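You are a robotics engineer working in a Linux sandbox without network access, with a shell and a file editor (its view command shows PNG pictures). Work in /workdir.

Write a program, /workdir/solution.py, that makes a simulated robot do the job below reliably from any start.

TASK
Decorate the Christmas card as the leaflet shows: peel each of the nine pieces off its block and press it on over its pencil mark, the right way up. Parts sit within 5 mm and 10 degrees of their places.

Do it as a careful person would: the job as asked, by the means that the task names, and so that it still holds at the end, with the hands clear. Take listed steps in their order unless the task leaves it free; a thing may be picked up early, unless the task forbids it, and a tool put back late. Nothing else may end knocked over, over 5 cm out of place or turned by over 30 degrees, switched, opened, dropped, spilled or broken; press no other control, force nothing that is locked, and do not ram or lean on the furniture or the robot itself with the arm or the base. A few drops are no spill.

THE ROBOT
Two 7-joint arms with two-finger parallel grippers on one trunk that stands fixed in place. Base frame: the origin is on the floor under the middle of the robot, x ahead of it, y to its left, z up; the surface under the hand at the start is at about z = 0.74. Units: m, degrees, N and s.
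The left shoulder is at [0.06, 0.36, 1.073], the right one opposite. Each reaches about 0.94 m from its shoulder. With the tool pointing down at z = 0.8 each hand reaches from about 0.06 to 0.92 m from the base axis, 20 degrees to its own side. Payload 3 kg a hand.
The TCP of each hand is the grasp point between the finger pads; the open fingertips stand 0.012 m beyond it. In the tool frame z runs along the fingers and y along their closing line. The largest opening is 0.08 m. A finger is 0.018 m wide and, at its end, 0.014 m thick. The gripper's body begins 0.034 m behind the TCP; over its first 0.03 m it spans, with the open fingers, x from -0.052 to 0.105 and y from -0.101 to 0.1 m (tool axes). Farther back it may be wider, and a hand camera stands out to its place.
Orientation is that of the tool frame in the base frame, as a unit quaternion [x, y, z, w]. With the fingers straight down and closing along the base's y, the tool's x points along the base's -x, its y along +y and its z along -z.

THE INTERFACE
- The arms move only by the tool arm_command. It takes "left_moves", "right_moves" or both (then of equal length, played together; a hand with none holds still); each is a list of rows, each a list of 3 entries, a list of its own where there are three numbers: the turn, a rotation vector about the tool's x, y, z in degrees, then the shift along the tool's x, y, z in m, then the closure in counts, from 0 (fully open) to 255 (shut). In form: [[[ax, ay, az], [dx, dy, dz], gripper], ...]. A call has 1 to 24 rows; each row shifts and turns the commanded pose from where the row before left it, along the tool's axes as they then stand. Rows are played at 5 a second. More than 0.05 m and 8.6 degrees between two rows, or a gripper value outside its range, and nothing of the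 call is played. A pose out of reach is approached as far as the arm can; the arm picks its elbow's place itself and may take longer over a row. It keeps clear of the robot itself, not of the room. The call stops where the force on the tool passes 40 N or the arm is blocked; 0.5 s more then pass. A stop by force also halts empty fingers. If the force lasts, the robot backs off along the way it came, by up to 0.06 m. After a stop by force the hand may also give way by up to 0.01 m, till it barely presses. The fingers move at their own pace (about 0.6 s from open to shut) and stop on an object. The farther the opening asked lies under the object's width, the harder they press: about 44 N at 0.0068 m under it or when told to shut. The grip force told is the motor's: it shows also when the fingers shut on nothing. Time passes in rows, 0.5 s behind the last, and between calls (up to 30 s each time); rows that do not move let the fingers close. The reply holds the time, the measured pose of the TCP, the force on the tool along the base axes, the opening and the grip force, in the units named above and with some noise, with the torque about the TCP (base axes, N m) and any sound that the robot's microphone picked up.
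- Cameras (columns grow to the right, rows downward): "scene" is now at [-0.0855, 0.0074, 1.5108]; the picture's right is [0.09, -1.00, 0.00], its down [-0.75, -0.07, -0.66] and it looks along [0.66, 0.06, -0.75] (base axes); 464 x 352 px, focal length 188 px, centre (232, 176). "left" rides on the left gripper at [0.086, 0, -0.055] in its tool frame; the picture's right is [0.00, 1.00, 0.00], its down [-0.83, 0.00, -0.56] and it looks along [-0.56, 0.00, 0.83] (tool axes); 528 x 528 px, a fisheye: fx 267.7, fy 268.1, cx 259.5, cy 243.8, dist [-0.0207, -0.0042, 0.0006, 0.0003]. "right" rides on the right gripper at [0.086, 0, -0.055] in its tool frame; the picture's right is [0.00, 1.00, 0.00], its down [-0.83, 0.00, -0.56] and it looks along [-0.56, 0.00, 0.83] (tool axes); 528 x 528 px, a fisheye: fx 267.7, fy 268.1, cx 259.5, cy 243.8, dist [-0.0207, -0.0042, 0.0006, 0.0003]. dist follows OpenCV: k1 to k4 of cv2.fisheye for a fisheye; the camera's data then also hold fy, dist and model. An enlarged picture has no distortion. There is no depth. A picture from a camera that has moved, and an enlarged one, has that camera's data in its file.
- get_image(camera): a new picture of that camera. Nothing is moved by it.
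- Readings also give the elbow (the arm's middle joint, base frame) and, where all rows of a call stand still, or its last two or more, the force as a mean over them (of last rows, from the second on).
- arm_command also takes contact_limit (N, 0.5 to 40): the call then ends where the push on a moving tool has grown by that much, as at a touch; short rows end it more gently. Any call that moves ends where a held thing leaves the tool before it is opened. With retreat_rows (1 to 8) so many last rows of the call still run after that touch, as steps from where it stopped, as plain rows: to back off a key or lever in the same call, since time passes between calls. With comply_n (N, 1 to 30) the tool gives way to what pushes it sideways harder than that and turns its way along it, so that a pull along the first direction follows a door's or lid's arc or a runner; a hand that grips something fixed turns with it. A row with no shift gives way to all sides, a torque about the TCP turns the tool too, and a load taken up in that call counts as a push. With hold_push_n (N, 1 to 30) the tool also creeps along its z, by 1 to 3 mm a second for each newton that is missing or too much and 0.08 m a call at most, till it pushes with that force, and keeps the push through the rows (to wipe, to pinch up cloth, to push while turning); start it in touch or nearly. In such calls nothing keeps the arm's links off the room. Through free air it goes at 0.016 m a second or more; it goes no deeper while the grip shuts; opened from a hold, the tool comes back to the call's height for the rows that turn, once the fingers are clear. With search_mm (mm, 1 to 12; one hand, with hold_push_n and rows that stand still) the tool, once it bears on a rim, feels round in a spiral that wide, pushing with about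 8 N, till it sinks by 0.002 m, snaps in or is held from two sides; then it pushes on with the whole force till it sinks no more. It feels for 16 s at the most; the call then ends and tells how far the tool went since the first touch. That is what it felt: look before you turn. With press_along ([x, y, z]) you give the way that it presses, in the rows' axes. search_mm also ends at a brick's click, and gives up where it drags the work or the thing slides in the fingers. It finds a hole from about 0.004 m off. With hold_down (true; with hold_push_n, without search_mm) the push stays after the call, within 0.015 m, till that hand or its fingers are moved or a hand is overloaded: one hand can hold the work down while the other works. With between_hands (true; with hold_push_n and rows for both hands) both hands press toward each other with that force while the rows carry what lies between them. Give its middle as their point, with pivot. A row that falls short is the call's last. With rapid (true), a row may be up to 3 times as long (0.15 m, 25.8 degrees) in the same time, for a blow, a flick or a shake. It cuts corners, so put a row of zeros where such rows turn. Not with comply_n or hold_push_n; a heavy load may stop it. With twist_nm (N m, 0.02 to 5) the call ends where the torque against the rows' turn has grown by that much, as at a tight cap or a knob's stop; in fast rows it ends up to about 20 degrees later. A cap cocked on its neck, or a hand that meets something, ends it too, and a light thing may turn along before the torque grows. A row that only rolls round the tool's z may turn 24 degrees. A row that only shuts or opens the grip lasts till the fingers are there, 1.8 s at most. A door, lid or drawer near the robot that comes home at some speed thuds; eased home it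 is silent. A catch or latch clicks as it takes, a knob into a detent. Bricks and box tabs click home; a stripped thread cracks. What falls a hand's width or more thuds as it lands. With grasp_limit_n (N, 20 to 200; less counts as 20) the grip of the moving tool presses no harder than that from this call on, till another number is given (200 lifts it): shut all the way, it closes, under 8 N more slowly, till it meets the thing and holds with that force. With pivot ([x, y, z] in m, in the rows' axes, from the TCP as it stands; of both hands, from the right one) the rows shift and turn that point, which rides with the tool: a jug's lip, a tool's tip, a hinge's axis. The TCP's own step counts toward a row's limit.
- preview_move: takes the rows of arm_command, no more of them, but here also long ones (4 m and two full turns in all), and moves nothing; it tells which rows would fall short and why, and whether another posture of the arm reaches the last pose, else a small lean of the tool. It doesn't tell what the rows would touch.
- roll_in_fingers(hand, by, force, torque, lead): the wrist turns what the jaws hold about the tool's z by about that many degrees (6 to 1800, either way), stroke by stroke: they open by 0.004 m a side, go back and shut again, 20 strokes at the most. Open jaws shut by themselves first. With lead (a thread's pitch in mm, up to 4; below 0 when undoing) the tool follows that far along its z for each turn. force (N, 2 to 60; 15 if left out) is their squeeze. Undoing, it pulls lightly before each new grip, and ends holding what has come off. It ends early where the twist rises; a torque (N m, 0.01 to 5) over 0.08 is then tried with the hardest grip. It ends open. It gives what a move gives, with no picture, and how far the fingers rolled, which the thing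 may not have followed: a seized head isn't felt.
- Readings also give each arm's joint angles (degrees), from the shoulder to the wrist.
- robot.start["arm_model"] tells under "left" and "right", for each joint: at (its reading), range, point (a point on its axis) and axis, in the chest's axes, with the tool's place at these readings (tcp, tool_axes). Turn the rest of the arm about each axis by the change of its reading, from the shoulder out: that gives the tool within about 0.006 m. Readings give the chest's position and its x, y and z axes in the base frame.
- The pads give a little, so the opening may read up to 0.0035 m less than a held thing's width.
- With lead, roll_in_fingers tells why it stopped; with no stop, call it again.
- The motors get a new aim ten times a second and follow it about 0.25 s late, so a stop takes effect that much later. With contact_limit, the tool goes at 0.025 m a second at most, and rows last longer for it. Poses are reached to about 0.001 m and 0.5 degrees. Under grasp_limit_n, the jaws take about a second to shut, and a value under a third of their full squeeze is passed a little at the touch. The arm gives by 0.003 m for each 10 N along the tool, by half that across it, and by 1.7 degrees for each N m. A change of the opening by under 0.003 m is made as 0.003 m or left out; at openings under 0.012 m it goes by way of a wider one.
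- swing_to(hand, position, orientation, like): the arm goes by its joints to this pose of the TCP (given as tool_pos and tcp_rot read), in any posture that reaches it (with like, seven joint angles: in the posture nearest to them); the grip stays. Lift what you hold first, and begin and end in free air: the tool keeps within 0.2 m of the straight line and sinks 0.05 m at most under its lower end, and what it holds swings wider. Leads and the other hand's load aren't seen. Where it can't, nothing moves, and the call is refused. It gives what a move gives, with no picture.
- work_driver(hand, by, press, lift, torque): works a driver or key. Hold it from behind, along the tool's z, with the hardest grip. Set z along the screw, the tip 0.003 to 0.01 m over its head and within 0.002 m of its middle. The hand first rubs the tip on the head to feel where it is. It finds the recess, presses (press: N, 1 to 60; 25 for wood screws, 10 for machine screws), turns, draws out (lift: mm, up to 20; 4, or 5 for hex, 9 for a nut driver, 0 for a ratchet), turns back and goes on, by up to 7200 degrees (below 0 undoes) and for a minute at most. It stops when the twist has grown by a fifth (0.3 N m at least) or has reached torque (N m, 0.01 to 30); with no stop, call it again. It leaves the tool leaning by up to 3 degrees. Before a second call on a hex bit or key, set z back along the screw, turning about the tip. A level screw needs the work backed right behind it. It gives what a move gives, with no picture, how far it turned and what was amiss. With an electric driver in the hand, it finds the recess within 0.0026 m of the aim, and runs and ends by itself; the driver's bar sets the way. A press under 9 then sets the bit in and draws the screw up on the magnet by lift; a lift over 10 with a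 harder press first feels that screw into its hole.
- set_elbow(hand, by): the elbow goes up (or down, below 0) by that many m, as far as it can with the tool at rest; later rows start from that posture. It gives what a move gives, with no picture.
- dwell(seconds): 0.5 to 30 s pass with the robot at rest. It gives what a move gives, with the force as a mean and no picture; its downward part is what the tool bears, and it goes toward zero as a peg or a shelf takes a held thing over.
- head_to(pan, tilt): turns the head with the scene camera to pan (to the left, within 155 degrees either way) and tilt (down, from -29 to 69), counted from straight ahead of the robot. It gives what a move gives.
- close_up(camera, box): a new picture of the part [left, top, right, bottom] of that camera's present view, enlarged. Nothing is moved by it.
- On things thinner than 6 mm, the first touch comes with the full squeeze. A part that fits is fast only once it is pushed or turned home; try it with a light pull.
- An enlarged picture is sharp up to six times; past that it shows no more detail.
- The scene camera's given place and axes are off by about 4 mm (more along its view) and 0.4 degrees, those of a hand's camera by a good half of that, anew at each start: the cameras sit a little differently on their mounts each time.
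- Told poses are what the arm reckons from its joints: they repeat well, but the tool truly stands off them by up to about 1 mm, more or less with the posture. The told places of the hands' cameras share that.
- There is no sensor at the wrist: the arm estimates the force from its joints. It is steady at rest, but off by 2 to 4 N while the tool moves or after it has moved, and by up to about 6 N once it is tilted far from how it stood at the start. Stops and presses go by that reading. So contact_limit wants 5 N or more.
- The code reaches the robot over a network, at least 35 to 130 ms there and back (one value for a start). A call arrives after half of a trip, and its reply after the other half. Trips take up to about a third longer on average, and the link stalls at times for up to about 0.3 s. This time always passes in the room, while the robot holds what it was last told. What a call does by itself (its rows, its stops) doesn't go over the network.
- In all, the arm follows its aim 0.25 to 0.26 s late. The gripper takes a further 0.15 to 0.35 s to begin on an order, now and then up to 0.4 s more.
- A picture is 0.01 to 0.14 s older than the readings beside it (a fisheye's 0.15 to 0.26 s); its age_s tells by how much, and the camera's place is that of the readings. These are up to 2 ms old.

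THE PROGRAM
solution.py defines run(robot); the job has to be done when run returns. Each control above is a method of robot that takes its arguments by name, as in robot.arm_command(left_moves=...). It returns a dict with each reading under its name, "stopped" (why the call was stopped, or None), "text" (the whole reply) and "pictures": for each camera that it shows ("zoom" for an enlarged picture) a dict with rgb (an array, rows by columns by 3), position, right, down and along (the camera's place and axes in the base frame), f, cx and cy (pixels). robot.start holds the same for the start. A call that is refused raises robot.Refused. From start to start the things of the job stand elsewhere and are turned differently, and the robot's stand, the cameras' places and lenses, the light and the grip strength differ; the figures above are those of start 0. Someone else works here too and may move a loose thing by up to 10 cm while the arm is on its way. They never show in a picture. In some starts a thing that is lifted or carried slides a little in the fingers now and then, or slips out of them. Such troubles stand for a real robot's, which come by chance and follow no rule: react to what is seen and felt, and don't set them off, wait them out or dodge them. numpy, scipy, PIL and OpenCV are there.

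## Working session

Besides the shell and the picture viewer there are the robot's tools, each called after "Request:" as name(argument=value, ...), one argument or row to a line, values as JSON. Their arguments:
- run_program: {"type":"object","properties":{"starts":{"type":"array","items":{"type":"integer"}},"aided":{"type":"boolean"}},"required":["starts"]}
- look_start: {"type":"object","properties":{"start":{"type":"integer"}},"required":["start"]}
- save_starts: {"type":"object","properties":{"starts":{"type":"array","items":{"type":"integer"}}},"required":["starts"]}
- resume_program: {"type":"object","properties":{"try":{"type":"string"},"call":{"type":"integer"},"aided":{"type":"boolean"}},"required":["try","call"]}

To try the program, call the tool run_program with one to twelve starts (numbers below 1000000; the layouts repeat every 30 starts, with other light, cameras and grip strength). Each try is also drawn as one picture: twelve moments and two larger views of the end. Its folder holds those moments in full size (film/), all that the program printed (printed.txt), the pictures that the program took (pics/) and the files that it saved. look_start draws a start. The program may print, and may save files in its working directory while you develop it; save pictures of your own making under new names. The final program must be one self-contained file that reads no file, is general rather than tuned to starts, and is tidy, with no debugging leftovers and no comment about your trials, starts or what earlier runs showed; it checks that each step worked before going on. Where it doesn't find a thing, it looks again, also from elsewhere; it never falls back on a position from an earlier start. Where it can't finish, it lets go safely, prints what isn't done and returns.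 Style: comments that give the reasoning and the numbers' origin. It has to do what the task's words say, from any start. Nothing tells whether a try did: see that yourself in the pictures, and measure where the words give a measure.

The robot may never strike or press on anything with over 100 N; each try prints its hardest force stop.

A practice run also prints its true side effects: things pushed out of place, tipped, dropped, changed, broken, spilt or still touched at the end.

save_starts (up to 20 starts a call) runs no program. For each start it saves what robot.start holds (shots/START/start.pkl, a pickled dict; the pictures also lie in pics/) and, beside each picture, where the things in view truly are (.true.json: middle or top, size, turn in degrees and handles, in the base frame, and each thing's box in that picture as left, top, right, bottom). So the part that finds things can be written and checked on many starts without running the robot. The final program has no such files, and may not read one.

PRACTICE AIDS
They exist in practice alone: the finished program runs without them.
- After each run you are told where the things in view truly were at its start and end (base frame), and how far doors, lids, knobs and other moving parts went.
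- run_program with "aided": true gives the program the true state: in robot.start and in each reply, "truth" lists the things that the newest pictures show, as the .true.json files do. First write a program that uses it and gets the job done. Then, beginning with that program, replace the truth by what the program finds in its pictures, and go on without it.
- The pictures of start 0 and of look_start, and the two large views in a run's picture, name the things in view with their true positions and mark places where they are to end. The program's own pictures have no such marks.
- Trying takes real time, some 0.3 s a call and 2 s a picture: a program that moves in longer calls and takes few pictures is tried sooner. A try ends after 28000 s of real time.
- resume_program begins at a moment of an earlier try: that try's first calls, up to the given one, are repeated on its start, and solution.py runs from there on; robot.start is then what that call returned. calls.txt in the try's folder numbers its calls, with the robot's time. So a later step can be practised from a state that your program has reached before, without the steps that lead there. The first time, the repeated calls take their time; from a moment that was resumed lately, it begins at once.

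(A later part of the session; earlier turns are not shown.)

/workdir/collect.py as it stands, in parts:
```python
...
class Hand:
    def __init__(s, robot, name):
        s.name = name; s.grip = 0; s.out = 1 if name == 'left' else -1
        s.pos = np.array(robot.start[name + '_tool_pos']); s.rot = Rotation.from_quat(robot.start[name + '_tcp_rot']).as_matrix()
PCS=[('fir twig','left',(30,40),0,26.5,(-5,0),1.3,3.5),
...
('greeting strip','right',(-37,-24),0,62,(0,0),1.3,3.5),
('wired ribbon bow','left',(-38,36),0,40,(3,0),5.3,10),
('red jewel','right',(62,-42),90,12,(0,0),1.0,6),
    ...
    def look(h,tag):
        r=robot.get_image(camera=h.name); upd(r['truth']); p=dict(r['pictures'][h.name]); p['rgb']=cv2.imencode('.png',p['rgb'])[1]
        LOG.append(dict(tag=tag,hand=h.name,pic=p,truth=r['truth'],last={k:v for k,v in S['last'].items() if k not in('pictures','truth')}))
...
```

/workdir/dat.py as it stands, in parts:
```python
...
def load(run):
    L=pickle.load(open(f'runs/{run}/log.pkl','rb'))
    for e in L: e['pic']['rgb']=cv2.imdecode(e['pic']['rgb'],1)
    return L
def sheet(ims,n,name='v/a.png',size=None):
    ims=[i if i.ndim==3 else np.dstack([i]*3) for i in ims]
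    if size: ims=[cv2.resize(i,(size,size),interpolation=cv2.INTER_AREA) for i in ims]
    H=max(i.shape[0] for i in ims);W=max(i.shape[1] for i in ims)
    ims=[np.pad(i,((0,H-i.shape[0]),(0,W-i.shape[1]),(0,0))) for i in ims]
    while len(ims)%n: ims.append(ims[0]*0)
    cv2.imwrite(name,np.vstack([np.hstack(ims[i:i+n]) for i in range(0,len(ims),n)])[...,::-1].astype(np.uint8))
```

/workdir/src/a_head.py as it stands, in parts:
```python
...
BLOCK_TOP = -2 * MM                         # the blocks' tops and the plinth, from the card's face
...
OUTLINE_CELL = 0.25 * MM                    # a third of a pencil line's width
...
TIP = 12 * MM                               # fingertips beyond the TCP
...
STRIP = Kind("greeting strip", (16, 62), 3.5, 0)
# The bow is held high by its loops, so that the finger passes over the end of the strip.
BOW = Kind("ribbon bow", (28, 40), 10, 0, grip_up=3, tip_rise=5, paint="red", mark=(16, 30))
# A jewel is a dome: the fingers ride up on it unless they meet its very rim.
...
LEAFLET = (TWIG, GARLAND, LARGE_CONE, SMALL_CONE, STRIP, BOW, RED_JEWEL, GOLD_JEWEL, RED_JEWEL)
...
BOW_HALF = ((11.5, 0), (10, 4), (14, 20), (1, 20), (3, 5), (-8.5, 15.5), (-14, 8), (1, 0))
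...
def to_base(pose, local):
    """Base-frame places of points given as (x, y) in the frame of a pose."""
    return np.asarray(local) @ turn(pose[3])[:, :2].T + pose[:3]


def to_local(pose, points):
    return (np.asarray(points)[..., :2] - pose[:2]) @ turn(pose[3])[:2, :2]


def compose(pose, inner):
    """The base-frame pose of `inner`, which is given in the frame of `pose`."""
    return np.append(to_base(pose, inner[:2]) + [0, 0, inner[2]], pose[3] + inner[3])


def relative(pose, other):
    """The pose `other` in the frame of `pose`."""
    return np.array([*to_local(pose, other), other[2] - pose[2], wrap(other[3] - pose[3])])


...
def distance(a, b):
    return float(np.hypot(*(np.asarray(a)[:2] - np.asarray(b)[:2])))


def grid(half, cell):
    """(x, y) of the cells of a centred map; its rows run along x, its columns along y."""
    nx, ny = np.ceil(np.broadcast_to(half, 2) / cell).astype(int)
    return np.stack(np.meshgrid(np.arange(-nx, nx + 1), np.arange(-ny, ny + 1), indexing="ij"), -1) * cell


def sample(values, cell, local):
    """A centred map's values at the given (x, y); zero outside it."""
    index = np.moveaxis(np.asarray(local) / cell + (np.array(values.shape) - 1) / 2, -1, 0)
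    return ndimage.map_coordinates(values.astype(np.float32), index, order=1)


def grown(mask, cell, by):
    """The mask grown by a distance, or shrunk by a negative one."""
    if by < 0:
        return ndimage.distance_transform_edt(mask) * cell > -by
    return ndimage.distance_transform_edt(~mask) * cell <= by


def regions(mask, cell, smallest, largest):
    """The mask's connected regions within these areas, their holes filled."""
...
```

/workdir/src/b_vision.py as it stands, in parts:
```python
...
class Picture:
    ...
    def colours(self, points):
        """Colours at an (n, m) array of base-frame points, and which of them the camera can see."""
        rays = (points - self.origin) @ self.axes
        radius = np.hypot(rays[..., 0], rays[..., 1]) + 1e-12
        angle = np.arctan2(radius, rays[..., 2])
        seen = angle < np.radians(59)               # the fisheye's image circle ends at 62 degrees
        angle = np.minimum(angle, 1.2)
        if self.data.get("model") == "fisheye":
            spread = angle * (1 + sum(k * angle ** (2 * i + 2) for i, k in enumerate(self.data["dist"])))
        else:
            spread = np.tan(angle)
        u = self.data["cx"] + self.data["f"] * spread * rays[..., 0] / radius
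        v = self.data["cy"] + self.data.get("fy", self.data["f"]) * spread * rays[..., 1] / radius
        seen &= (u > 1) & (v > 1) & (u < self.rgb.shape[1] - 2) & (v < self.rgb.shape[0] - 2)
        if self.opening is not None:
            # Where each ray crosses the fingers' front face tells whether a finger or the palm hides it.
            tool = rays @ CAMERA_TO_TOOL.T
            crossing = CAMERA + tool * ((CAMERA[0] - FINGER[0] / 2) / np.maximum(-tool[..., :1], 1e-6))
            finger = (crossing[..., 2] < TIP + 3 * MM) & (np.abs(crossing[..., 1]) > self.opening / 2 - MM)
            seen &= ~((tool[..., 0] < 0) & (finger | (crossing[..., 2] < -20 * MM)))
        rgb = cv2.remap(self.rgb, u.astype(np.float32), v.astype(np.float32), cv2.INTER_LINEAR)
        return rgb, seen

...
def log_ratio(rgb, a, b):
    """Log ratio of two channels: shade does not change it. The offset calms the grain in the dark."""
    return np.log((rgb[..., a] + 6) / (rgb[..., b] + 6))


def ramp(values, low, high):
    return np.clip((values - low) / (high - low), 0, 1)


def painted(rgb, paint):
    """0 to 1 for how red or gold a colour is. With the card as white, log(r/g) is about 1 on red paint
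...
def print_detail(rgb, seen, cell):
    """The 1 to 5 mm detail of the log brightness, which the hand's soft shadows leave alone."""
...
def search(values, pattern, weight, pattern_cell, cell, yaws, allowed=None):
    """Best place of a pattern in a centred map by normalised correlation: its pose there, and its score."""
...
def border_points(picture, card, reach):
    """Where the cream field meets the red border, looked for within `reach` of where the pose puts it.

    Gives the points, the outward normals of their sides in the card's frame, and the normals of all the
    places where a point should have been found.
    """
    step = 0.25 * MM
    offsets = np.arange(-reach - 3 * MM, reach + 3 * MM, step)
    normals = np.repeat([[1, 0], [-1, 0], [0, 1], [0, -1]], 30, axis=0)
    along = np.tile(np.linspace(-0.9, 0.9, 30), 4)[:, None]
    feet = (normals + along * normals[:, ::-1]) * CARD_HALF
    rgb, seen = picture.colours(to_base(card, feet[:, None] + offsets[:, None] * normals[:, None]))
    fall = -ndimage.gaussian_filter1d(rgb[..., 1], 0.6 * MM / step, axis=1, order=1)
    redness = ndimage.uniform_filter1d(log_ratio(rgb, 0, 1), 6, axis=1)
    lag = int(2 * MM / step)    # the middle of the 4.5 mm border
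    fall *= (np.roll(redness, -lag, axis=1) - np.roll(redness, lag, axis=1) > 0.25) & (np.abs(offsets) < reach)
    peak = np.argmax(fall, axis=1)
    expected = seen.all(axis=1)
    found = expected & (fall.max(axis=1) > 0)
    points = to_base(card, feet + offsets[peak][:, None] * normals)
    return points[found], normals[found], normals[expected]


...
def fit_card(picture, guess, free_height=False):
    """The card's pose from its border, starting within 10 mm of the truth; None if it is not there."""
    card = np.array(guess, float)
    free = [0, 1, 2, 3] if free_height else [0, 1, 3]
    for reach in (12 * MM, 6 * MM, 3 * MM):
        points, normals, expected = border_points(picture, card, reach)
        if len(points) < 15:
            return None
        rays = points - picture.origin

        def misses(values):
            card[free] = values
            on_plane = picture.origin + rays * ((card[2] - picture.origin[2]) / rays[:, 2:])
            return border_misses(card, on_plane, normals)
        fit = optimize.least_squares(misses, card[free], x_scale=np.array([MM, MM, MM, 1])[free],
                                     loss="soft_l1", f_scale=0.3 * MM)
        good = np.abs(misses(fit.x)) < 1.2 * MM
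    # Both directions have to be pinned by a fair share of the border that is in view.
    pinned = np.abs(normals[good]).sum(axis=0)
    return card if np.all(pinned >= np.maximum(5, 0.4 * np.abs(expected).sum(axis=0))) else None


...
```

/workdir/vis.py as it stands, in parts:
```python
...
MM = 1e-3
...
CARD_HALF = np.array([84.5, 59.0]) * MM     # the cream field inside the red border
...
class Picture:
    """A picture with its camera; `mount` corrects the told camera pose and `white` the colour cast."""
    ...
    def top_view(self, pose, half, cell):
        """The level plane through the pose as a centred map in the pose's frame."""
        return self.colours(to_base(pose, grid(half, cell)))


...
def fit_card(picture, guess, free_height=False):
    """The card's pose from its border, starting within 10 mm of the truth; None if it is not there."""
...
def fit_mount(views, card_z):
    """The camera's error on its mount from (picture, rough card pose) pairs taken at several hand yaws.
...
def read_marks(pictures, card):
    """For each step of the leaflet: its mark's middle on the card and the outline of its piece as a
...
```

```bash
cd /workdir; cat > t2.py <<'E'
from vis import *; from dat import *; import json,time,pickle
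np.set_printoptions(precision=2,suppress=True,linewidth=200)
def tr(e,n): return [t for t in e['truth'] if t['name']==n]
def calib(L,hand,verbose=True):
    E=[e for e in L if e['hand']==hand and e['tag'].startswith('cal')]
    c=np.array([*tr(E[0],'card blank')[0]['centre'][:2],0.761,0])
    views=[]
    for e in E:
        p=Picture(e['pic'],0.08); f=fit_card(p,c+[0.004,-0.003,0,2],True); views.append((p,f))
    m,card,rms=fit_mount(views,0.761)
    p=Picture(E[0]['pic'],0.08,m); rgb,seen=p.top_view(card,CARD_HALF,MM); w=np.median(rgb[seen],axis=0); w=w/w.mean()
    if verbose: print(hand,'mount',m[:3]*1e3,np.degrees(m[3:]),'card err',(card-c)*[1e3,1e3,1e3,1],'rms',round(rms*1e3,2),'white',w, [((f-c)*[1e3,1e3,1e3,1]).round(1) for _,f in views])
    return m,w,card,[Picture(e['pic'],0.08,m,w) for e in E]
if __name__=='__main__':
  for s in (1,2,6,7):
    L=load(f'024_start{s}'); C={}
    for hand in ('right','left'):
        C[hand]=calib(L,hand); t0=time.process_time()
        M=read_marks(C[hand][3],C[hand][2]); print('   marks',M and [(m[0]*1e3).round(1).tolist() for m in M],round(time.process_time()-t0,2))
    for e in L:
        if not tr(e,'card blank') or e['tag'].startswith(('cal','learn')): continue
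        c=np.array([*tr(e,'card blank')[0]['centre'][:2],0.761,0])
        p=Picture(e['pic'],e['last'][e['hand']+'_grip_width'],*C[e['hand']][:2]); t0=time.process_time()
        f=fit_card(p,c+[0.004,-0.003,0,1]); print(e['tag'],None if f is None else ((f-c)*[1e3,1e3,1e3,1])[[0,1,3]].round(1),end='; ')
    print(time.process_time()-t0)
E
python3 t2.py
```

```text
right mount [3.04 0.82 1.42] [ 0.03 -0.1  -0.23] card err [-0.81  0.01  0.    0.03] rms 0.26 white [1.   1.02 0.98] [array([-2. , -2.4,  0.5,  0.1]), array([-0. , -3.1,  0.7, -0.3]), array([ 1.6, -1.4,  1.3, -0.2])]
   marks [[30.0, 39.9], [-68.0, -0.3], [7.8, -4.2], [60.8, -2.1], [-37.2, -24.1], [-38.1, 35.6], [61.5, -42.0], [29.6, -45.0], [-4.2, -43.0]] 0.38
left mount [-0.42  0.08 -4.41] [ 0.32  0.69 -0.85] card err [0.82 1.15 0.   1.13] rms 0.34 white [1.02 1.03 0.95] [array([ 4.5,  0.3, -3.4, -0.1]), array([ 1.8, -2.1, -2.8, -0. ]), array([-0.1, -2.3, -3.4,  0.2])]
   marks [[29.9, 40.0], [-68.0, 0.1], [8.0, -4.1], [60.9, -1.9], [-37.0, -24.0], [-37.9, 35.9], [61.8, -41.9], [29.9, -45.0], [-4.0, -42.7]] 0.24
side [-0.3 -1.1  0.1]; side [2.4 1.  1.1]; 0 above None; 0 hover [1.7 1.5 1. ]; 0 after [1.7 0.9 1. ]; 1 above None; 1 hover [-1.  -0.8 -0.1]; 1 after [ 0.2 -0.8 -0.1]; 2 above None; 2 hover [1.2 0.1 1. ]; 2 after [1.  0.2 1.1]; 3 above [3.6 2.5 1. ]; 3 hover [ 0.9 -0.2  1.4]; 3 after [ 1.1 -0.6  1.2]; 4 above None; 4 hover [-0.8 -0.5  0.3]; 4 after [-0.6 -0.  -0. ]; 5 above None; 5 hover [1.3 2.7 1.3]; 5 after [1.5 2.1 1.2]; 6 above None; 6 hover [-1.7 -1.8  0.4]; 6 after [-1.6 -1.7  0.3]; 7 above [-2.3 -1.3  0.4]; 7 hover [-0.6 -1.5  0.4]; 7 lost [-0.4 -1.   0.3]; 8 above None; 8 hover None; 8 lost [-0.1 -1.1  0.2]; final [ 0.3 -0.4  0.3]; 0.010423669999999996
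right mount [-2.71  2.49  4.03] [ 0.47  0.05 -1.02] card err [ 2.56 -0.18  0.    0.73] rms 0.61 white [0.99 1.01 1.  ] [array([ 0. ,  3.8,  3.4, -0.3]), array([-2.1, -1. ,  2.4, -0.3]), array([-1.3, -2.7,  2.7, -0.1])]
   marks [[30.0, 40.4], [-68.2, -0.4], [7.6, -4.2], [61.0, -2.0], [-37.4, -24.1], [-38.1, 35.5], [61.8, -42.0], [29.8, -45.0], [-4.2, -43.0]] 0.36
left mount [ 0.07 -0.79 -5.28] [ 0.37 -0.05  0.6 ] card err [ 0.3   0.43  0.   -0.37] rms 0.29 white [0.98 1.02 1.  ] [array([ 5.3, -0.2, -3.3,  0.1]), array([ 3.3, -2.4, -3.1,  0.3]), array([-0.4, -4.5, -3.2,  0.3])]
   marks [[29.9, 40.0], [-68.1, 0.1], [7.9, -4.0], [60.9, -2.0], [-37.1, -24.0], [-38.2, 35.9], [61.6, -42.0], [29.9, -44.9], [-4.1, -42.9]] 0.25
side [ 1.6 -3.   0.6]; side [-0.7  3.3 -0.3]; 0 above None; 0 hover [-0.1  2.1 -0.1]; 0 after [-0.8  1.5 -0.3]; 1 above None; 1 hover [1.2 1.6 0.7]; 1 after [2.5 1.5 0.9]; 2 above None; 2 hover [ 0.6 -0.5 -0.7]; 2 after [-0.6  0.9 -0.3]; 3 above [-1.   1.4 -0.7]; 3 hover [-0.2  1.3 -1. ]; 3 after [ 0.5  1.5 -0.5]; 4 above None; 4 hover [2.3 0.2 0.8]; 4 after [ 1.4 -0.7  0.6]; 5 above None; 5 hover [-1.   0.7 -0.7]; 5 after [-1.1  1.  -0.5]; 6 above None; 6 hover [ 0.9 -0.9  1.1]; 6 after [ 1.8 -0.3  0.8]; 7 above None; 7 hover None; 7 after [ 0.6 -0.7  0.7]; 8 above None; 8 hover [2.6 1.2 1.1]; 8 after [ 1.7 -1.2  0.6]; final [3.  0.2 0.8]; 0.009157098000000197
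right mount [-2.47  0.04  4.91] [ 0.27 -0.19  0.49] card err [ 0.16 -0.96  0.   -0.6 ] rms 0.35 white [1.02 1.01 0.96] [array([-1.8,  1.5,  4.7,  0.1]), array([-3.4, -0.4,  4.8, -0.2]), array([-2.3, -2.7,  3.4, -0.1])]
   marks [[29.9, 39.8], [-68.0, -0.1], [8.0, -4.1], [60.9, -2.2], [-36.8, -23.9], [-37.8, 36.1], [61.9, -42.0], [30.0, -44.9], [-3.9, -42.9]] 0.26
left mount [-0.89  0.37 -0.2 ] [-0.06  0.08  0.17] card err [ 0.92  0.58  0.   -0.11] rms 0.18 white [1.02 1.01 0.97] [array([ 0.4,  1. , -0.1, -0.1]), array([ 1.2,  1.2, -0.6, -0. ]), array([ 1.3,  0.9, -0.7,  0.1])]
   marks [[29.6, 39.9], [-67.9, 0.3], [7.8, -4.1], [60.9, -1.9], [-37.0, -23.9], [-38.0, 35.9], [61.6, -41.7], [29.6, -44.8], [-4.0, -42.9]] 0.27
side [ 1.6 -3.2 -0.6]; side [ 0.7  2.5 -0.1]; 0 above None; 0 hover None; 0 after [ 0.1  0.5 -0.2]; 1 above None; 1 hover [ 0.1 -1.4 -0.4]; 1 after None; 2 above None; 2 hover [ 0.8  0.3 -0.1]; 2 after [ 0.6 -0.  -0.2]; 3 above [ 0.3  1.2 -0.3]; 3 hover [ 0.3  0.9 -0.3]; 3 after [ 0.8  0.5 -0.1]; 4 above None; 4 hover [-0.3 -2.6 -0.4]; 4 after [-1.5 -2.3 -0.4]; 5 above None; 5 hover [-0.5  0.3 -0.2]; 5 after [-0.  -0.1 -0.1]; 6 above None; 6 hover None; 6 after [ 0.5 -0.7 -0.5]; 7 above None; 7 hover None; 7 after [ 0.4 -1.  -0.4]; 8 above None; 8 hover None; 8 after [ 1.2 -1.3 -0.4]; final [ 0.8 -1.9 -0.3]; 0.008898118000000288
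right mount [-0.82  3.36  2.68] [ 0.5  -0.62  0.73] card err [ 1.07 -1.72  0.   -1.02] rms 0.5 white [1.11 1.01 0.88] [array([-1.3,  0.3,  1.5,  0.1]), array([-3.4, -2.6,  1.1, -0.2]), array([-0.7, -4.3,  1.2, -0.2])]
   marks [[30.0, 39.9], [-68.4, -0.3], [7.8, -4.4], [61.1, -2.0], [-37.5, -24.1], [-38.2, 35.8], [61.8, -42.1], [29.6, -45.0], [-4.2, -43.0]] 0.33
left mount [-0.49  1.06 -2.19] [ 0.05 -0.02  0.14] card err [-0.75 -0.09  0.   -0.09] rms 0.18 white [1.09 1.01 0.9 ] [array([-0.2,  0.3, -2.5,  0. ]), array([-0.1,  0.1, -2.4, -0. ]), array([-0.3, -0.6, -2. ,  0.2])]
   marks [[29.8, 40.0], [-67.9, 0.4], [7.9, -4.0], [61.0, -2.0], [-37.1, -23.9], [-38.0, 36.0], [62.0, -41.9], [29.9, -44.9], [-4.2, -42.9]] 0.33
side [ 3.  -6.  -1.1]; side [-1.1  2.8  0. ]; 0 above None; 0 hover [-0.  -0.7 -0.4]; 0 after [-0.   0.4  0.2]; 1 above None; 1 hover [ 2.  -2.  -1.1]; 1 after [ 1.5 -2.6 -0.8]; 2 above None; 2 hover [-1.1 -0.4 -0.3]; 2 after [-0.4  0.3 -0.2]; 3 above [-0.6 -1.1 -0.3]; 3 hover [ 0.4 -0.9  0.2]; 3 after [-0.3  0.7 -0.2]; 4 above None; 4 hover [ 1.4 -3.3 -1. ]; 4 after [-0.  -2.6 -1. ]; 5 above None; 5 hover [-1.3 -0.3 -0.3]; 5 after [-0.8 -0.5 -0.2]; 6 above None; 6 hover [ 3.2 -0.8 -0.9]; 6 after [ 3.3 -1.  -1.1]; 7 above None; 7 hover [ 3.5 -1.  -0.7]; 7 lost [ 3.  -3.2 -1.2]; 8 above None; 8 hover [ 2.4 -2.4 -1. ]; 8 after [ 3.  -2.5 -1. ]; final [ 1.9 -1.9 -0.9]; 0.008380065999999964
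```

```bash
cd /workdir; cat > t3.py <<'E'
from t2 import *
ims=[]
for s,tags in ((6,['0 hover','1 after','6 hover','8 hover']),(2,['7 hover','cal0','cal1','cal2'])):
    L=load(f'024_start{s}'); C={h:calib(L,h,False) for h in ('left','right')}
    for tag in tags:
        e=[e for e in L if e['tag']==tag][0]
        c=np.array([*tr(e,'card blank')[0]['centre'][:2],0.761,0])
        p=Picture(e['pic'],e['last'][e['hand']+'_grip_width'],*C[e['hand']][:2])
        rgb,seen=p.top_view(c,(0.11,0.085),0.0005); im=np.clip(rgb*(0.5+0.5*seen[...,None]),0,255).astype(np.uint8)
        pts,n,ex=border_points(p,c,0.006)
        print(tag,len(pts),len(ex),np.abs(ex).sum(0),np.abs(n).sum(0))
        for q in to_local(c,pts): cv2.circle(im,(int(q[1]/0.0005+170.5),int(q[0]/0.0005+220.5)),2,(0,0,255),-1)
        ims.append(im[::-1,::-1])
sheet(ims,4)
E
python3 t3.py
```

```text
0 hover 36 45 [10 35] [ 1 35]
1 after 105 106 [60 46] [59 46]
6 hover 34 34 [ 4 30] [ 4 30]
8 hover 34 34 [ 4 30] [ 4 30]
7 hover 32 32 [ 3 29] [ 3 29]
cal0 120 120 [60 60] [60 60]
cal1 113 114 [54 60] [53 60]
cal2 120 120 [60 60] [60 60]
```

View /workdir/v/a.png

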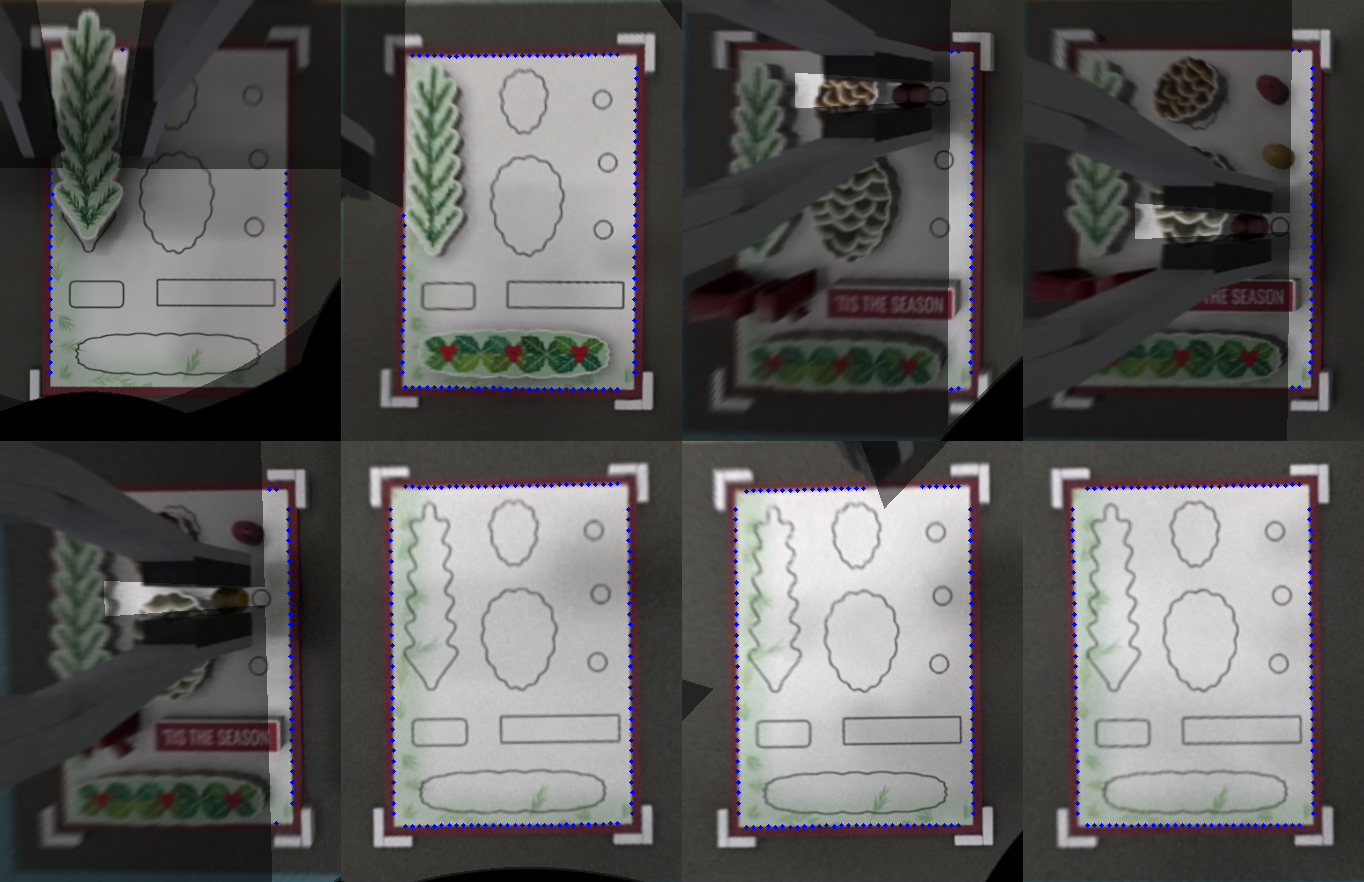

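```bash
cd /workdir; python3 - <<'E'
s=open('src/b_vision.py').read()
old=s[s.index("            finger = (crossing"):s.index("        rgb = cv2.remap")]
new='''            aside, depth = np.abs(crossing[..., 1]) - self.opening / 2, crossing[..., 2]
            finger = (depth < TIP + 3 * MM) & (aside > -MM) & (aside < 18 * MM + 0.8 * np.maximum(-depth, 0))
            seen &= ~((tool[..., 0] < 0) & (finger | (depth < -20 * MM)))
'''
s=s.replace(old,new)
old=s[s.index("    fall *= (np.roll"):s.index("    points = to_base(card, feet + offsets[peak]")]
new='''    clear = ndimage.minimum_filter1d(seen, 2 * lag + 1, axis=1) & (np.abs(offsets) < reach)
    fall *= clear & (np.roll(redness, -lag, axis=1) - np.roll(redness, lag, axis=1) > 0.25)
    peak = np.argmax(fall, axis=1)
    expected, found = clear[:, len(offsets) // 2], fall.max(axis=1) > 0
'''
s=s.replace(old,new).replace("< 1.2 * MM","< 1.5 * MM")
open('src/b_vision.py','w').write(s)
E
cat > src/c_piece.py <<'E'


# ---------------------------------------------------------------- the pieces

def off_teal(rgb, seen):
    """0 on the teal board and 1 on anything warmer: every piece has a pale rim or is red or gold."""
    warmth = cv2.GaussianBlur(log_ratio(rgb, 0, 2), (0, 0), 0.8)
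    teal = seen & (log_ratio(rgb, 0, 1) < -0.15) & (warmth < -0.15)
    if teal.sum() < 100:
        return np.ones(seen.shape)
    return np.where(seen, ramp(warmth / np.median(warmth[teal]), 0.7, 0.2), 1)


def loose_pieces(picture, around, half):
    """(kind, rough pose) of every piece that stands free on the teal board near a pose."""
    cell, found = MM, []
    rgb, seen = picture.top_view(around + [0, 0, 3 * MM, 0], half, cell)
    for region in regions(off_teal(rgb, seen) > 0.5, cell, 50 * MM ** 2, 3000 * MM ** 2):
        cells = grid(half, cell)[region] / MM
        middle, sides, _ = cv2.minAreaRect(cells.astype(np.float32))
        paint = next((paint for paint in ("red", "gold") if painted(rgb[region], paint).mean() > 0.45), "")
        for kind in dict.fromkeys(LEAFLET):
            # A block's side may show beside its piece and add a few mm. The strip is mostly red too.
            if np.abs(np.sort(sides) - np.sort(kind.size) - 1).max() < 6 and (kind.paint == paint or kind is STRIP):
                found.append((kind, compose(around, [middle[0] * MM, middle[1] * MM, 0, 0])))
    return found


class Piece:
    """One step of the leaflet: what the piece looks like, where it is and where it belongs.

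    A piece's pose is that of the middle of its underside. `mark` and `place` are in the card's frame,
    so that they follow when the board is moved.
    """

    def __init__(self, kind, middle, outline):
        self.kind, self.mark, self.place = kind, np.array([*middle, 0, 0]), None
        self.on_block, self.pressed = True, False
        if kind is BOW:
            corners = np.vstack([BOW_HALF, np.array(BOW_HALF[::-1]) * [1, -1]]) * MM / OUTLINE_CELL
            outline = np.zeros(grid(25 * MM, OUTLINE_CELL).shape[:2], np.uint8)
            cv2.fillPoly(outline, [np.round(corners[:, ::-1] + len(outline) // 2).astype(np.int32)], 1)
        self.outline = outline > 0
        cells = grid(np.array(outline.shape) // 2, 1) * OUTLINE_CELL
        self.rim = cells[self.outline & ~ndimage.binary_erosion(self.outline)]
        self.round = kind.size[0] == kind.size[1]
        # A print lies on the top face; the silhouette of a raised piece is that of its middle height.
        self.face = kind.height * MM * (0.5 if kind.paint else 1)
        # Until a print is learnt, the pattern is the silhouette with a margin round it.
        self.cells = grid(np.array(kind.size) / 2 * MM + 4 * MM, PATTERN_CELL)
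        self.silhouette = sample(self.outline, OUTLINE_CELL, self.cells) > 0.5
        self.pattern = cv2.GaussianBlur(self.silhouette.astype(np.float32), (0, 0), 0.7 * MM / PATTERN_CELL)
        self.weight = grown(self.silhouette, PATTERN_CELL, 3 * MM)
        self.look = self.paint_look if kind.paint else self.board_look

    def paint_look(self, rgb, seen, cell):
        """The piece's paint, with the white glint on a jewel closed."""
        paint = cv2.GaussianBlur(painted(rgb, self.kind.paint).astype(np.float32), (0, 0), 0.5 * MM / cell)
        return np.maximum(paint, ndimage.binary_fill_holes(paint > 0.5) & (paint <= 0.6)) * seen

    @staticmethod
    def board_look(rgb, seen, cell):
        """Everything that is not board, with the dark green inside a pale rim closed."""
        values = off_teal(rgb, seen)
        return np.maximum(values, grown(ndimage.binary_fill_holes(values > 0.5), cell, -1.2 * MM))

    def learn(self, picture, pose):
        """Keeps the print as seen at this pose, clear of the edge, where the background would mix in."""
        rgb, seen = picture.colours(to_base(pose + [0, 0, self.face, 0], self.cells))
        self.pattern, self.look = print_detail(rgb, seen, PATTERN_CELL), print_detail
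        self.weight = grown(self.silhouette, PATTERN_CELL, -1.5 * MM) & seen

    def find(self, picture, around, reach, swing, avoid=()):
        """The piece's pose within `reach` and `swing` degrees of a pose, and the score of the match.

        `avoid` lists (piece, pose) of other pieces, on which this one is not looked for.
        """
        cell, radius = MM, np.linalg.norm(self.rim, axis=1).max()
        half, around = reach + radius + 6 * MM, np.asarray(around, float)
        places = grid(half, cell)
        allowed = np.linalg.norm(places, axis=-1) <= reach
        for other, pose in avoid:
            allowed &= sample(other.outline, OUTLINE_CELL, to_local(pose, to_base(around, places))) < 0.5
        # Steps of yaw that move the piece's ends by 2.5 mm, about the grain of a print.
        steps = 0 if self.round else int(np.ceil(np.radians(swing) * radius / (2.5 * MM)))
        values = self.look(*picture.top_view(around + [0, 0, self.face, 0], half, cell), cell)
        pose, _ = search(values, self.pattern, self.weight, PATTERN_CELL, cell,
                         np.linspace(-swing, swing, 2 * steps + 1) if steps else [0], allowed)
        if pose is None:
            return around, 0.0
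        return self.refine(picture, compose(around, pose))

    def refine(self, picture, pose):
        """Fits the pose closely. A print's perspective also gives its height and lets it be tilted."""
        plane = pose + [0, 0, self.face, 0]
        rgb, seen = picture.top_view(plane, self.cells[-1, -1] + 10 * MM, PATTERN_CELL)
        values = self.look(rgb, seen, PATTERN_CELL)
        used = self.weight & (sample(seen, PATTERN_CELL, self.cells) > 0.5)
        if used.sum() < 0.4 * self.weight.sum():
            return pose, 0.0
        points = np.column_stack([self.cells[used], np.zeros(used.sum())])
        eye = np.append(to_local(plane, picture.origin), picture.origin[2] - plane[2])

        def normalised(v):
            return (v - v.mean()) / (np.linalg.norm(v - v.mean()) + 1e-9)
        wanted = normalised(self.pattern[used])
        free = [0, 1] if self.round else [0, 1, 2, 3, 4, 5] if self.look is print_detail else [0, 1, 5]
        change = np.zeros(6)    # shift in mm and turn in degrees

        def misses(trial):
            change[free] = trial
            rays = Rotation.from_rotvec(change[3:], degrees=True).apply(points) + change[:3] * MM - eye
            on_plane = (eye - rays * (eye[2] / rays[:, 2:]))[:, :2]
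            # A weak pull toward level and the expected height settles what the picture leaves open.
            return np.append(normalised(sample(values, PATTERN_CELL, on_plane)) - wanted,
                             change[2:5] * [0.02, 0.005, 0.005])

        def slopes(trial):
            here = misses(trial)
            return np.column_stack([(misses(trial + nudge) - here) / 0.05 for nudge in 0.05 * np.eye(len(free))])
        fit = optimize.least_squares(misses, np.zeros(len(free)), slopes, xtol=1e-3, ftol=1e-3, max_nfev=20)
        score = 1 - np.sum(misses(fit.x)[:-3] ** 2) / 2
        return compose(pose, np.append(change[:3] * MM, change[5])), float(score)
E
sed -i 's/^OUTLINE_CELL = .*/&\nPATTERN_CELL = 0.5 * MM                     # a hand camera'"'"'s pixel at 0.13 m/' src/a_head.py
cat src/a_head.py src/b_vision.py src/c_piece.py > vis.py
cat > t4.py <<'E'
from t2 import *; import sys
NAMES={'ribbon bow':'wired ribbon bow'}
def true(e,kind,near=None):
    ts=tr(e,NAMES.get(kind.name,kind.name))
    if not ts: return None
    t=ts[0] if near is None else min(ts,key=lambda t:distance(t['centre'],near))
    return np.array([*t['centre'][:2],t['centre'][2]-t['size'][2]/2,t['yaw']+90])
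def err(p,t): return (relative(t,p)*[1e3,1e3,1e3,1]).round(1)
ims=[]
for s in (1,2,6,7):
    L=load(f'024_start{s}'); C={h:calib(L,h,False) for h in ('left','right')}
    pic=lambda e:Picture(e['pic'],e['last'][e['hand']+'_grip_width'],*C[e['hand']][:2])
    M=read_marks(C['left'][3],C['left'][2]); P=[Piece(k,*m) for k,m in zip(LEAFLET,M)]
    print('START',s)
    for e in L:
        if e['tag']=='side':
            c=C[e['hand']][2]; p=pic(e)
            f=loose_pieces(p,c+[0,0,BLOCK_TOP,0],(0.17,0.3)); print([(k.name,err(q,true(e,k,q))[:2].round().tolist()) for k,q in f])
            ims.append(255*off_teal(*p.top_view(c,(0.17,0.3),MM))[::-1,::-1])
        if e['tag'].startswith('learn'):
            pc=[q for q in P if NAMES.get(q.kind.name,q.kind.name)==e['tag'][6:]][0]
            p=pic(e); t=true(e,pc.kind,p.origin); g=np.array([t[0]+0.003,t[1]-0.002,0.759,0]); t0=time.process_time()
            q,sc=pc.find(p,g,0.012,90); dt=time.process_time()-t0
            q2,sc2=pc.find(p,q+[0,0,0,180],0.004,15)
            print('  ',e['tag'],err(q,t),round(sc,3),'flipped',round(sc2,3),round(dt,2))
            if not pc.kind.paint: pc.learn(p,q)
    for e in L:
        if e['tag'][0].isdigit():
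            pc=P[int(e['tag'][0])]; p=pic(e); tool=np.array(e['last'][e['hand']+'_tool_pos']); t=true(e,pc.kind,tool)
            if t is None: continue
            g=t+[0.003,-0.002,0,5]; t0=time.process_time()
            q,sc=pc.find(p,g,0.015,20); print('  ',e['tag'].ljust(8),pc.kind.name.ljust(16),err(q,t),round(sc,2),round(time.process_time()-t0,2),end='\n' if e['tag'][2:] in('after','lost') else '')
sheet(ims,2)
E
python3 t4.py
```

```text
START 1
[('fir twig', [-125.0, -401.0]), ('holly garland', [0.0, -1.0]), ('greeting strip', [-1.0, -1.0])]
   learn holly garland [-0.9  0.8  0.   0.4] 0.905 flipped 0.906 0.38
   learn greeting strip [-0.8  0.4  0.  -0.3] 0.859 flipped 0.856 0.18
   learn red jewel [-0.4  0.1  0.   0. ] 0.982 flipped 0.981 0.01
   learn red jewel [-0.9 -0.3  0.   0. ] 0.978 flipped 0.981 0.01
   learn gold jewel [-1.8  1.3  0.   0. ] 0.959 flipped 0.955 0.01
[('ribbon bow', [-0.0, -2.0]), ('small pine cone', [-0.0, 0.0]), ('fir twig', [-2.0, 1.0]), ('holly garland', [123.0, 401.0]), ('large pine cone', [-0.0, 2.0])]
   learn fir twig [-0.5 -0.2  0.   1.2] 0.908 flipped 0.664 0.4
   learn large pine cone [-0.8 -0.5  0.   0.5] 0.915 flipped 0.794 0.24
   learn small pine cone [-0.6  0.4  0.   0.7] 0.883 flipped 0.833 0.07
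   learn wired ribbon bow [-1.  -0.3  0.   0.6] 0.96 flipped 0.303 0.11
   0 above  fir twig         [-0.1  1.9  0.4  1.1] 0.98 0.11   0 hover  fir twig         [-0.4  1.7  1.1  1.1] 0.97 0.18   0 after  fir twig         [-0.4  1.4  1.8  1.1] 0.95 0.2
   1 above  holly garland    [-1.5  0.6  0.7  0.4] 0.98 0.2   1 hover  holly garland    [-1.6 -0.3  0.5  0.6] 0.95 0.19   1 after  holly garland    [-0.6 -0.5  0.8  0.5] 0.94 0.18
   2 above  large pine cone  [0.5 0.1 0.3 0.6] 1.0 0.09   2 hover  large pine cone  [0.7 0.1 0.1 0.1] 0.99 0.08   2 after  large pine cone  [1.  1.  0.3 0.5] 0.99 0.08
   3 above  small pine cone  [2.1 1.2 0.2 0.3] 0.99 0.05   3 hover  small pine cone  [0.7 0.9 0.  0.5] 0.99 0.04   3 after  small pine cone  [0.5 0.9 0.4 0.5] 0.98 0.05
   4 above  greeting strip   [-0.7 -0.   0.1 -0.3] 0.98 0.1   4 hover  greeting strip   [-0.3 -0.4 -0.1 -0.2] 0.96 0.11   4 after  greeting strip   [-0.9  0.3  0.2 -0.3] 0.96 0.12
   5 above  ribbon bow       [-2.7  1.1  0.   0.2] 0.77 0.08   5 hover  ribbon bow       [-4.1  1.6  0.   0.4] 0.63 0.07   5 after  ribbon bow       [-1.   1.4  0.   0. ] 0.85 0.06
   6 above  red jewel        [-0.8 -3.2  0.   5. ] 0.74 0.01   6 hover  red jewel        [-2.9 -0.3  0.   5. ] 0.61 0.01   6 after  red jewel        [-0.9 -2.3  0.   5. ] 0.66 0.01
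   7 above  gold jewel       [-0.8 -2.1  0.   5. ] 0.66 0.01   7 hover  gold jewel       [-1.  -0.3  0.   5. ] 0.97 0.01   7 lost   gold jewel       [-1.  -0.2  0.   5. ] 0.58 0.01
   8 above  red jewel        [-0.7 -3.2  0.   5. ] 0.74 0.01   8 hover  red jewel        [ 0.8 -1.6  0.   5. ] 0.97 0.01   8 lost   red jewel        [-0.3 -1.1  0.   5. ] 0.69 0.01
START 2
[('fir twig', [-122.0, -403.0]), ('holly garland', [3.0, -3.0]), ('greeting strip', [2.0, -3.0]), ('red jewel', [4.0, -1.0])]
   learn holly garland [2.9 2.2 0.  0.5] 0.9 flipped 0.901 0.34
   learn greeting strip [ 3.3  0.9  0.  -0.3] 0.822 flipped 0.828 0.17
   learn red jewel [4.1 1.6 0.  0. ] 0.979 flipped 0.98 0.01
   learn red jewel [2.6 1.2 0.  0. ] 0.975 flipped 0.98 0.01
   learn gold jewel [2.7 1.2 0.  0. ] 0.974 flipped 0.974 0.01
[('ribbon bow', [-1.0, 2.0]), ('small pine cone', [1.0, 3.0]), ('fir twig', [0.0, 2.0]), ('holly garland', [125.0, 402.0]), ('large pine cone', [-0.0, 1.0])]
   learn fir twig [ 1.3  0.1  0.  -0.1] 0.88 flipped 0.645 0.39
   learn large pine cone [ 0.6 -0.7  0.  -1.1] 0.907 flipped 0.793 0.23
   learn small pine cone [ 0.1 -0.3  0.  -0.4] 0.907 flipped 0.845 0.07
   learn wired ribbon bow [-0.3  0.2  0.  -1. ] 0.961 flipped 0.303 0.11
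   0 above  fir twig         [-0.9  1.1  0.1 -0. ] 0.98 0.16   0 hover  fir twig         [-1.5  0.3  0.4 -0. ] 0.97 0.23   0 after  fir twig         [-1.8  1.5  1.8 -0.1] 0.96 0.21
   1 above  holly garland    [ 2.1  2.7 -0.4  0.6] 0.98 0.2   1 hover  holly garland    [1.5 2.6 0.4 0.7] 0.96 0.2   1 after  holly garland    [ 2.   3.2 -1.1  0.6] 0.94 0.2
   2 above  large pine cone  [-0.6 -0.6 -0.2 -1.2] 1.0 0.09   2 hover  large pine cone  [ 0.2  0.2  0.4 -1.7] 0.99 0.09   2 after  large pine cone  [-1.   0.7 -0.7 -1.6] 0.98 0.09
   3 above  small pine cone  [ 0.9  0.7  0.4 -0.8] 0.99 0.06   3 hover  small pine cone  [-2.3  1.1  2.9  3.7] 0.4 0.06   3 after  small pine cone  [-0.3  1.4  0.4 -0.5] 0.98 0.05
   4 above  greeting strip   [ 2.7 -0.5 -0.8 -0.5] 0.97 0.11   4 hover  greeting strip   [ 3.7 -0.  -0.2 -0.3] 0.96 0.11   4 after  greeting strip   [ 2.1 -1.2 -1.4 -0.4] 0.94 0.12
   5 above  ribbon bow       [-3.3  0.9  0.  -0.8] 0.77 0.11   5 hover  ribbon bow       [-4.2  0.6  0.  -0.1] 0.63 0.08   5 after  ribbon bow       [-1.5  0.3  0.  -0.5] 0.84 0.04
   6 above  red jewel        [ 2.1 -1.9  0.   5. ] 0.73 0.01   6 hover  red jewel        [ 1.2 -1.9  0.   5. ] 0.44 0.01   6 after  red jewel        [ 2.1 -0.9  0.   5. ] 0.71 0.01
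   7 above  gold jewel       [ 2.1 -0.8  0.   5. ] 0.63 0.01   7 hover  gold jewel       [ 2.3 -2.8  0.   5. ] 0.44 0.01   7 after  gold jewel       [ 2.1 -1.8  0.   5. ] 0.59 0.01
   8 above  red jewel        [2.1 0.2 0.  5. ] 0.74 0.01   8 hover  red jewel        [2.1 0.1 0.  5. ] 0.51 0.01   8 after  red jewel        [ 1.2 -1.9  0.   5. ] 0.72 0.01
START 6
[('fir twig', [-125.0, -401.0]), ('holly garland', [0.0, -1.0]), ('greeting strip', [-0.0, -2.0]), ('red jewel', [-1.0, -2.0])]
   learn holly garland [-0.3  1.7  0.  -0. ] 0.917 flipped 0.921 0.37
   learn greeting strip [-0.2  0.3  0.  -0.4] 0.884 flipped 0.888 0.17
   learn red jewel [-0.6  0.7  0.   0. ] 0.984 flipped 0.981 0.01
   learn red jewel [-0.3  0.2  0.   0. ] 0.991 flipped 0.99 0.01
   learn gold jewel [-0.3  0.6  0.   0. ] 0.975 flipped 0.971 0.01
[('ribbon bow', [1.0, 1.0]), ('small pine cone', [2.0, 2.0]), ('fir twig', [0.0, 2.0]), ('holly garland', [126.0, 402.0]), ('large pine cone', [1.0, 1.0])]
   learn fir twig [ 1.2 -0.3  0.  -0. ] 0.916 flipped 0.666 0.38
   learn large pine cone [ 0.9 -0.2  0.  -0.2] 0.921 flipped 0.801 0.24
   learn small pine cone [ 0.7 -0.7  0.  -0.3] 0.904 flipped 0.846 0.08
   learn wired ribbon bow [-0.4 -0.5  0.  -0.5] 0.958 flipped 0.299 0.11
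   0 above  fir twig         [-0.1  0.4  0.7 -0.2] 0.98 0.11   0 hover  fir twig         [-0.9 -0.4  0.9 -0.2] 0.97 0.17   0 after  fir twig         [-0.8 -0.2  2.5 -0.2] 0.95 0.21
   1 above  holly garland    [ 0.7  2.  -0.3 -0. ] 0.99 0.2   1 hover  holly garland    [ 0.3  1.7 -0.5 -0. ] 0.96 0.2   1 after  holly garland    [ 0.6 -1.2 -1.  -0.1] 0.94 0.2
   2 above  large pine cone  [ 0.7  0.5  0.3 -0.2] 1.0 0.09   2 hover  large pine cone  [ 0.1  0.8  0.8 -0.6] 0.99 0.09   2 after  large pine cone  [-0.1  0.5  0.5 -0.6] 0.99 0.1
   3 above  small pine cone  [ 1.1  0.4  0.2 -0.5] 0.99 0.05   3 hover  small pine cone  [-0.   0.1  0.2  0. ] 0.98 0.07   3 after  small pine cone  [-0.4 -0.2  0.8  0.1] 0.98 0.06
   4 above  greeting strip   [ 0.  -1.6 -0.3  0.2] 0.97 0.12   4 hover  greeting strip   [-0.4 -1.9 -0.3  0.1] 0.95 0.11   4 after  greeting strip   [ 0.1 -1.6 -1.   0. ] 0.93 0.13
   5 above  ribbon bow       [-3.5  0.   0.  -0.2] 0.77 0.08   5 hover  ribbon bow       [-3.2  0.3  0.   0.6] 0.64 0.09   5 after  ribbon bow       [-0.  -0.1  0.  -0.2] 0.84 0.05
   6 above  red jewel        [ 1.2 -2.1  0.   5. ] 0.79 0.01   6 hover  red jewel        [ 2.1 -0.9  0.   5. ] 0.52 0.01   6 after  red jewel        [ 0.2 -2.   0.   5. ] 0.73 0.01
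   7 above  gold jewel       [ 2.2 -1.9  0.   5. ] 0.69 0.01   7 hover  gold jewel       [ 1.5 -4.1  0.   5. ] 0.34 0.01   7 after  gold jewel       [ 0.3 -2.   0.   5. ] 0.6 0.01
   8 above  red jewel        [ 0.4 -3.   0.   5. ] 0.77 0.01   8 hover  red jewel        [ 2.1 -0.8  0.   5. ] 0.44 0.01   8 after  red jewel        [ 1.1 -2.   0.   5. ] 0.71 0.01
START 7
[('fir twig', [-125.0, -402.0]), ('holly garland', [-0.0, -2.0]), ('greeting strip', [-1.0, -4.0]), ('red jewel', [-2.0, -4.0])]
   learn holly garland [ 0.2  0.   0.  -0.9] 0.899 flipped 0.903 0.37
   learn greeting strip [ 0.  -0.8  0.  -1.1] 0.867 flipped 0.871 0.16
   learn red jewel [ 0.7 -0.9  0.   0. ] 0.976 flipped 0.984 0.01
   learn red jewel [ 0.3 -0.9  0.   0. ] 0.979 flipped 0.984 0.01
   learn gold jewel [ 0.2 -0.8  0.   0. ] 0.99 flipped 0.987 0.01
[('ribbon bow', [-0.0, 1.0]), ('small pine cone', [0.0, 2.0]), ('fir twig', [-1.0, 1.0]), ('holly garland', [124.0, 401.0]), ('large pine cone', [-1.0, 0.0])]
   learn fir twig [-0.3 -1.8  0.  -0.1] 0.913 flipped 0.657 0.38
   learn large pine cone [ 0.1 -0.1  0.  -0.3] 0.945 flipped 0.819 0.22
   learn small pine cone [-0.3  1.1  0.  -0.4] 0.955 flipped 0.887 0.07
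   learn wired ribbon bow [-1.2  0.3  0.  -0.2] 0.963 flipped 0.305 0.11
   0 above  fir twig         [-0.4 -0.7  0.1 -0.1] 0.98 0.12   0 hover  fir twig         [-1.  -0.3  1.   0. ] 0.96 0.2   0 after  fir twig         [-0.8 -1.  -0.5  0.1] 0.95 0.21
   1 above  holly garland    [ 1.5  1.1 -0.3 -0.9] 0.98 0.19   1 hover  holly garland    [ 1.8  0.6 -0.4 -1. ] 0.96 0.2   1 after  holly garland    [ 2.4 -0.4 -0.1 -1. ] 0.96 0.19
   2 above  large pine cone  [-0.9  0.2  0.2 -0.3] 1.0 0.09   2 hover  large pine cone  [-0.4  0.6  0.2 -0.7] 0.98 0.11   2 after  large pine cone  [-0.9  0.1 -0.  -0.3] 0.98 0.09
   3 above  small pine cone  [-0.7 -0.7  1.1 -1. ] 0.99 0.06   3 hover  small pine cone  [-0.3 -1.2  0.7  0.1] 0.99 0.05   3 after  small pine cone  [-1.3 -0.8  0.5  0.1] 0.98 0.05
   4 above  greeting strip   [ 1.7 -2.2 -0.9 -1. ] 0.96 0.11   4 hover  greeting strip   [ 1.5 -2.6  0.1 -0.1] 0.95 0.12   4 after  greeting strip   [ 1.4 -2.1 -1.   0.3] 0.94 0.11
   5 above  ribbon bow       [-3.6 -1.3  0.  -0.5] 0.77 0.08   5 hover  ribbon bow       [-4.4 -0.4  0.  -0.1] 0.62 0.08   5 after  ribbon bow       [-1.7 -1.   0.  -2.9] 0.83 0.06
   6 above  red jewel        [ 1.3 -3.8  0.   5. ] 0.83 0.01   6 hover  red jewel        [ 2.3 -2.9  0.   5. ] 0.49 0.01   6 after  red jewel        [ 2.2 -2.   0.   5. ] 0.74 0.01
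   7 above  gold jewel       [ 2.3 -3.8  0.   5. ] 0.78 0.01   7 hover  gold jewel       [ 0.6 -2.8  0.   5. ] 0.76 0.01   7 lost   gold jewel       [-0.3 -3.7  0.   5. ] 0.72 0.01
   8 above  red jewel        [ 1.2 -2.1  0.   5. ] 0.83 0.01   8 hover  red jewel        [ 2.2 -2.8  0.   5. ] 0.53 0.01   8 after  red jewel        [ 1.3 -2.9  0.   5. ] 0.76 0.01
```

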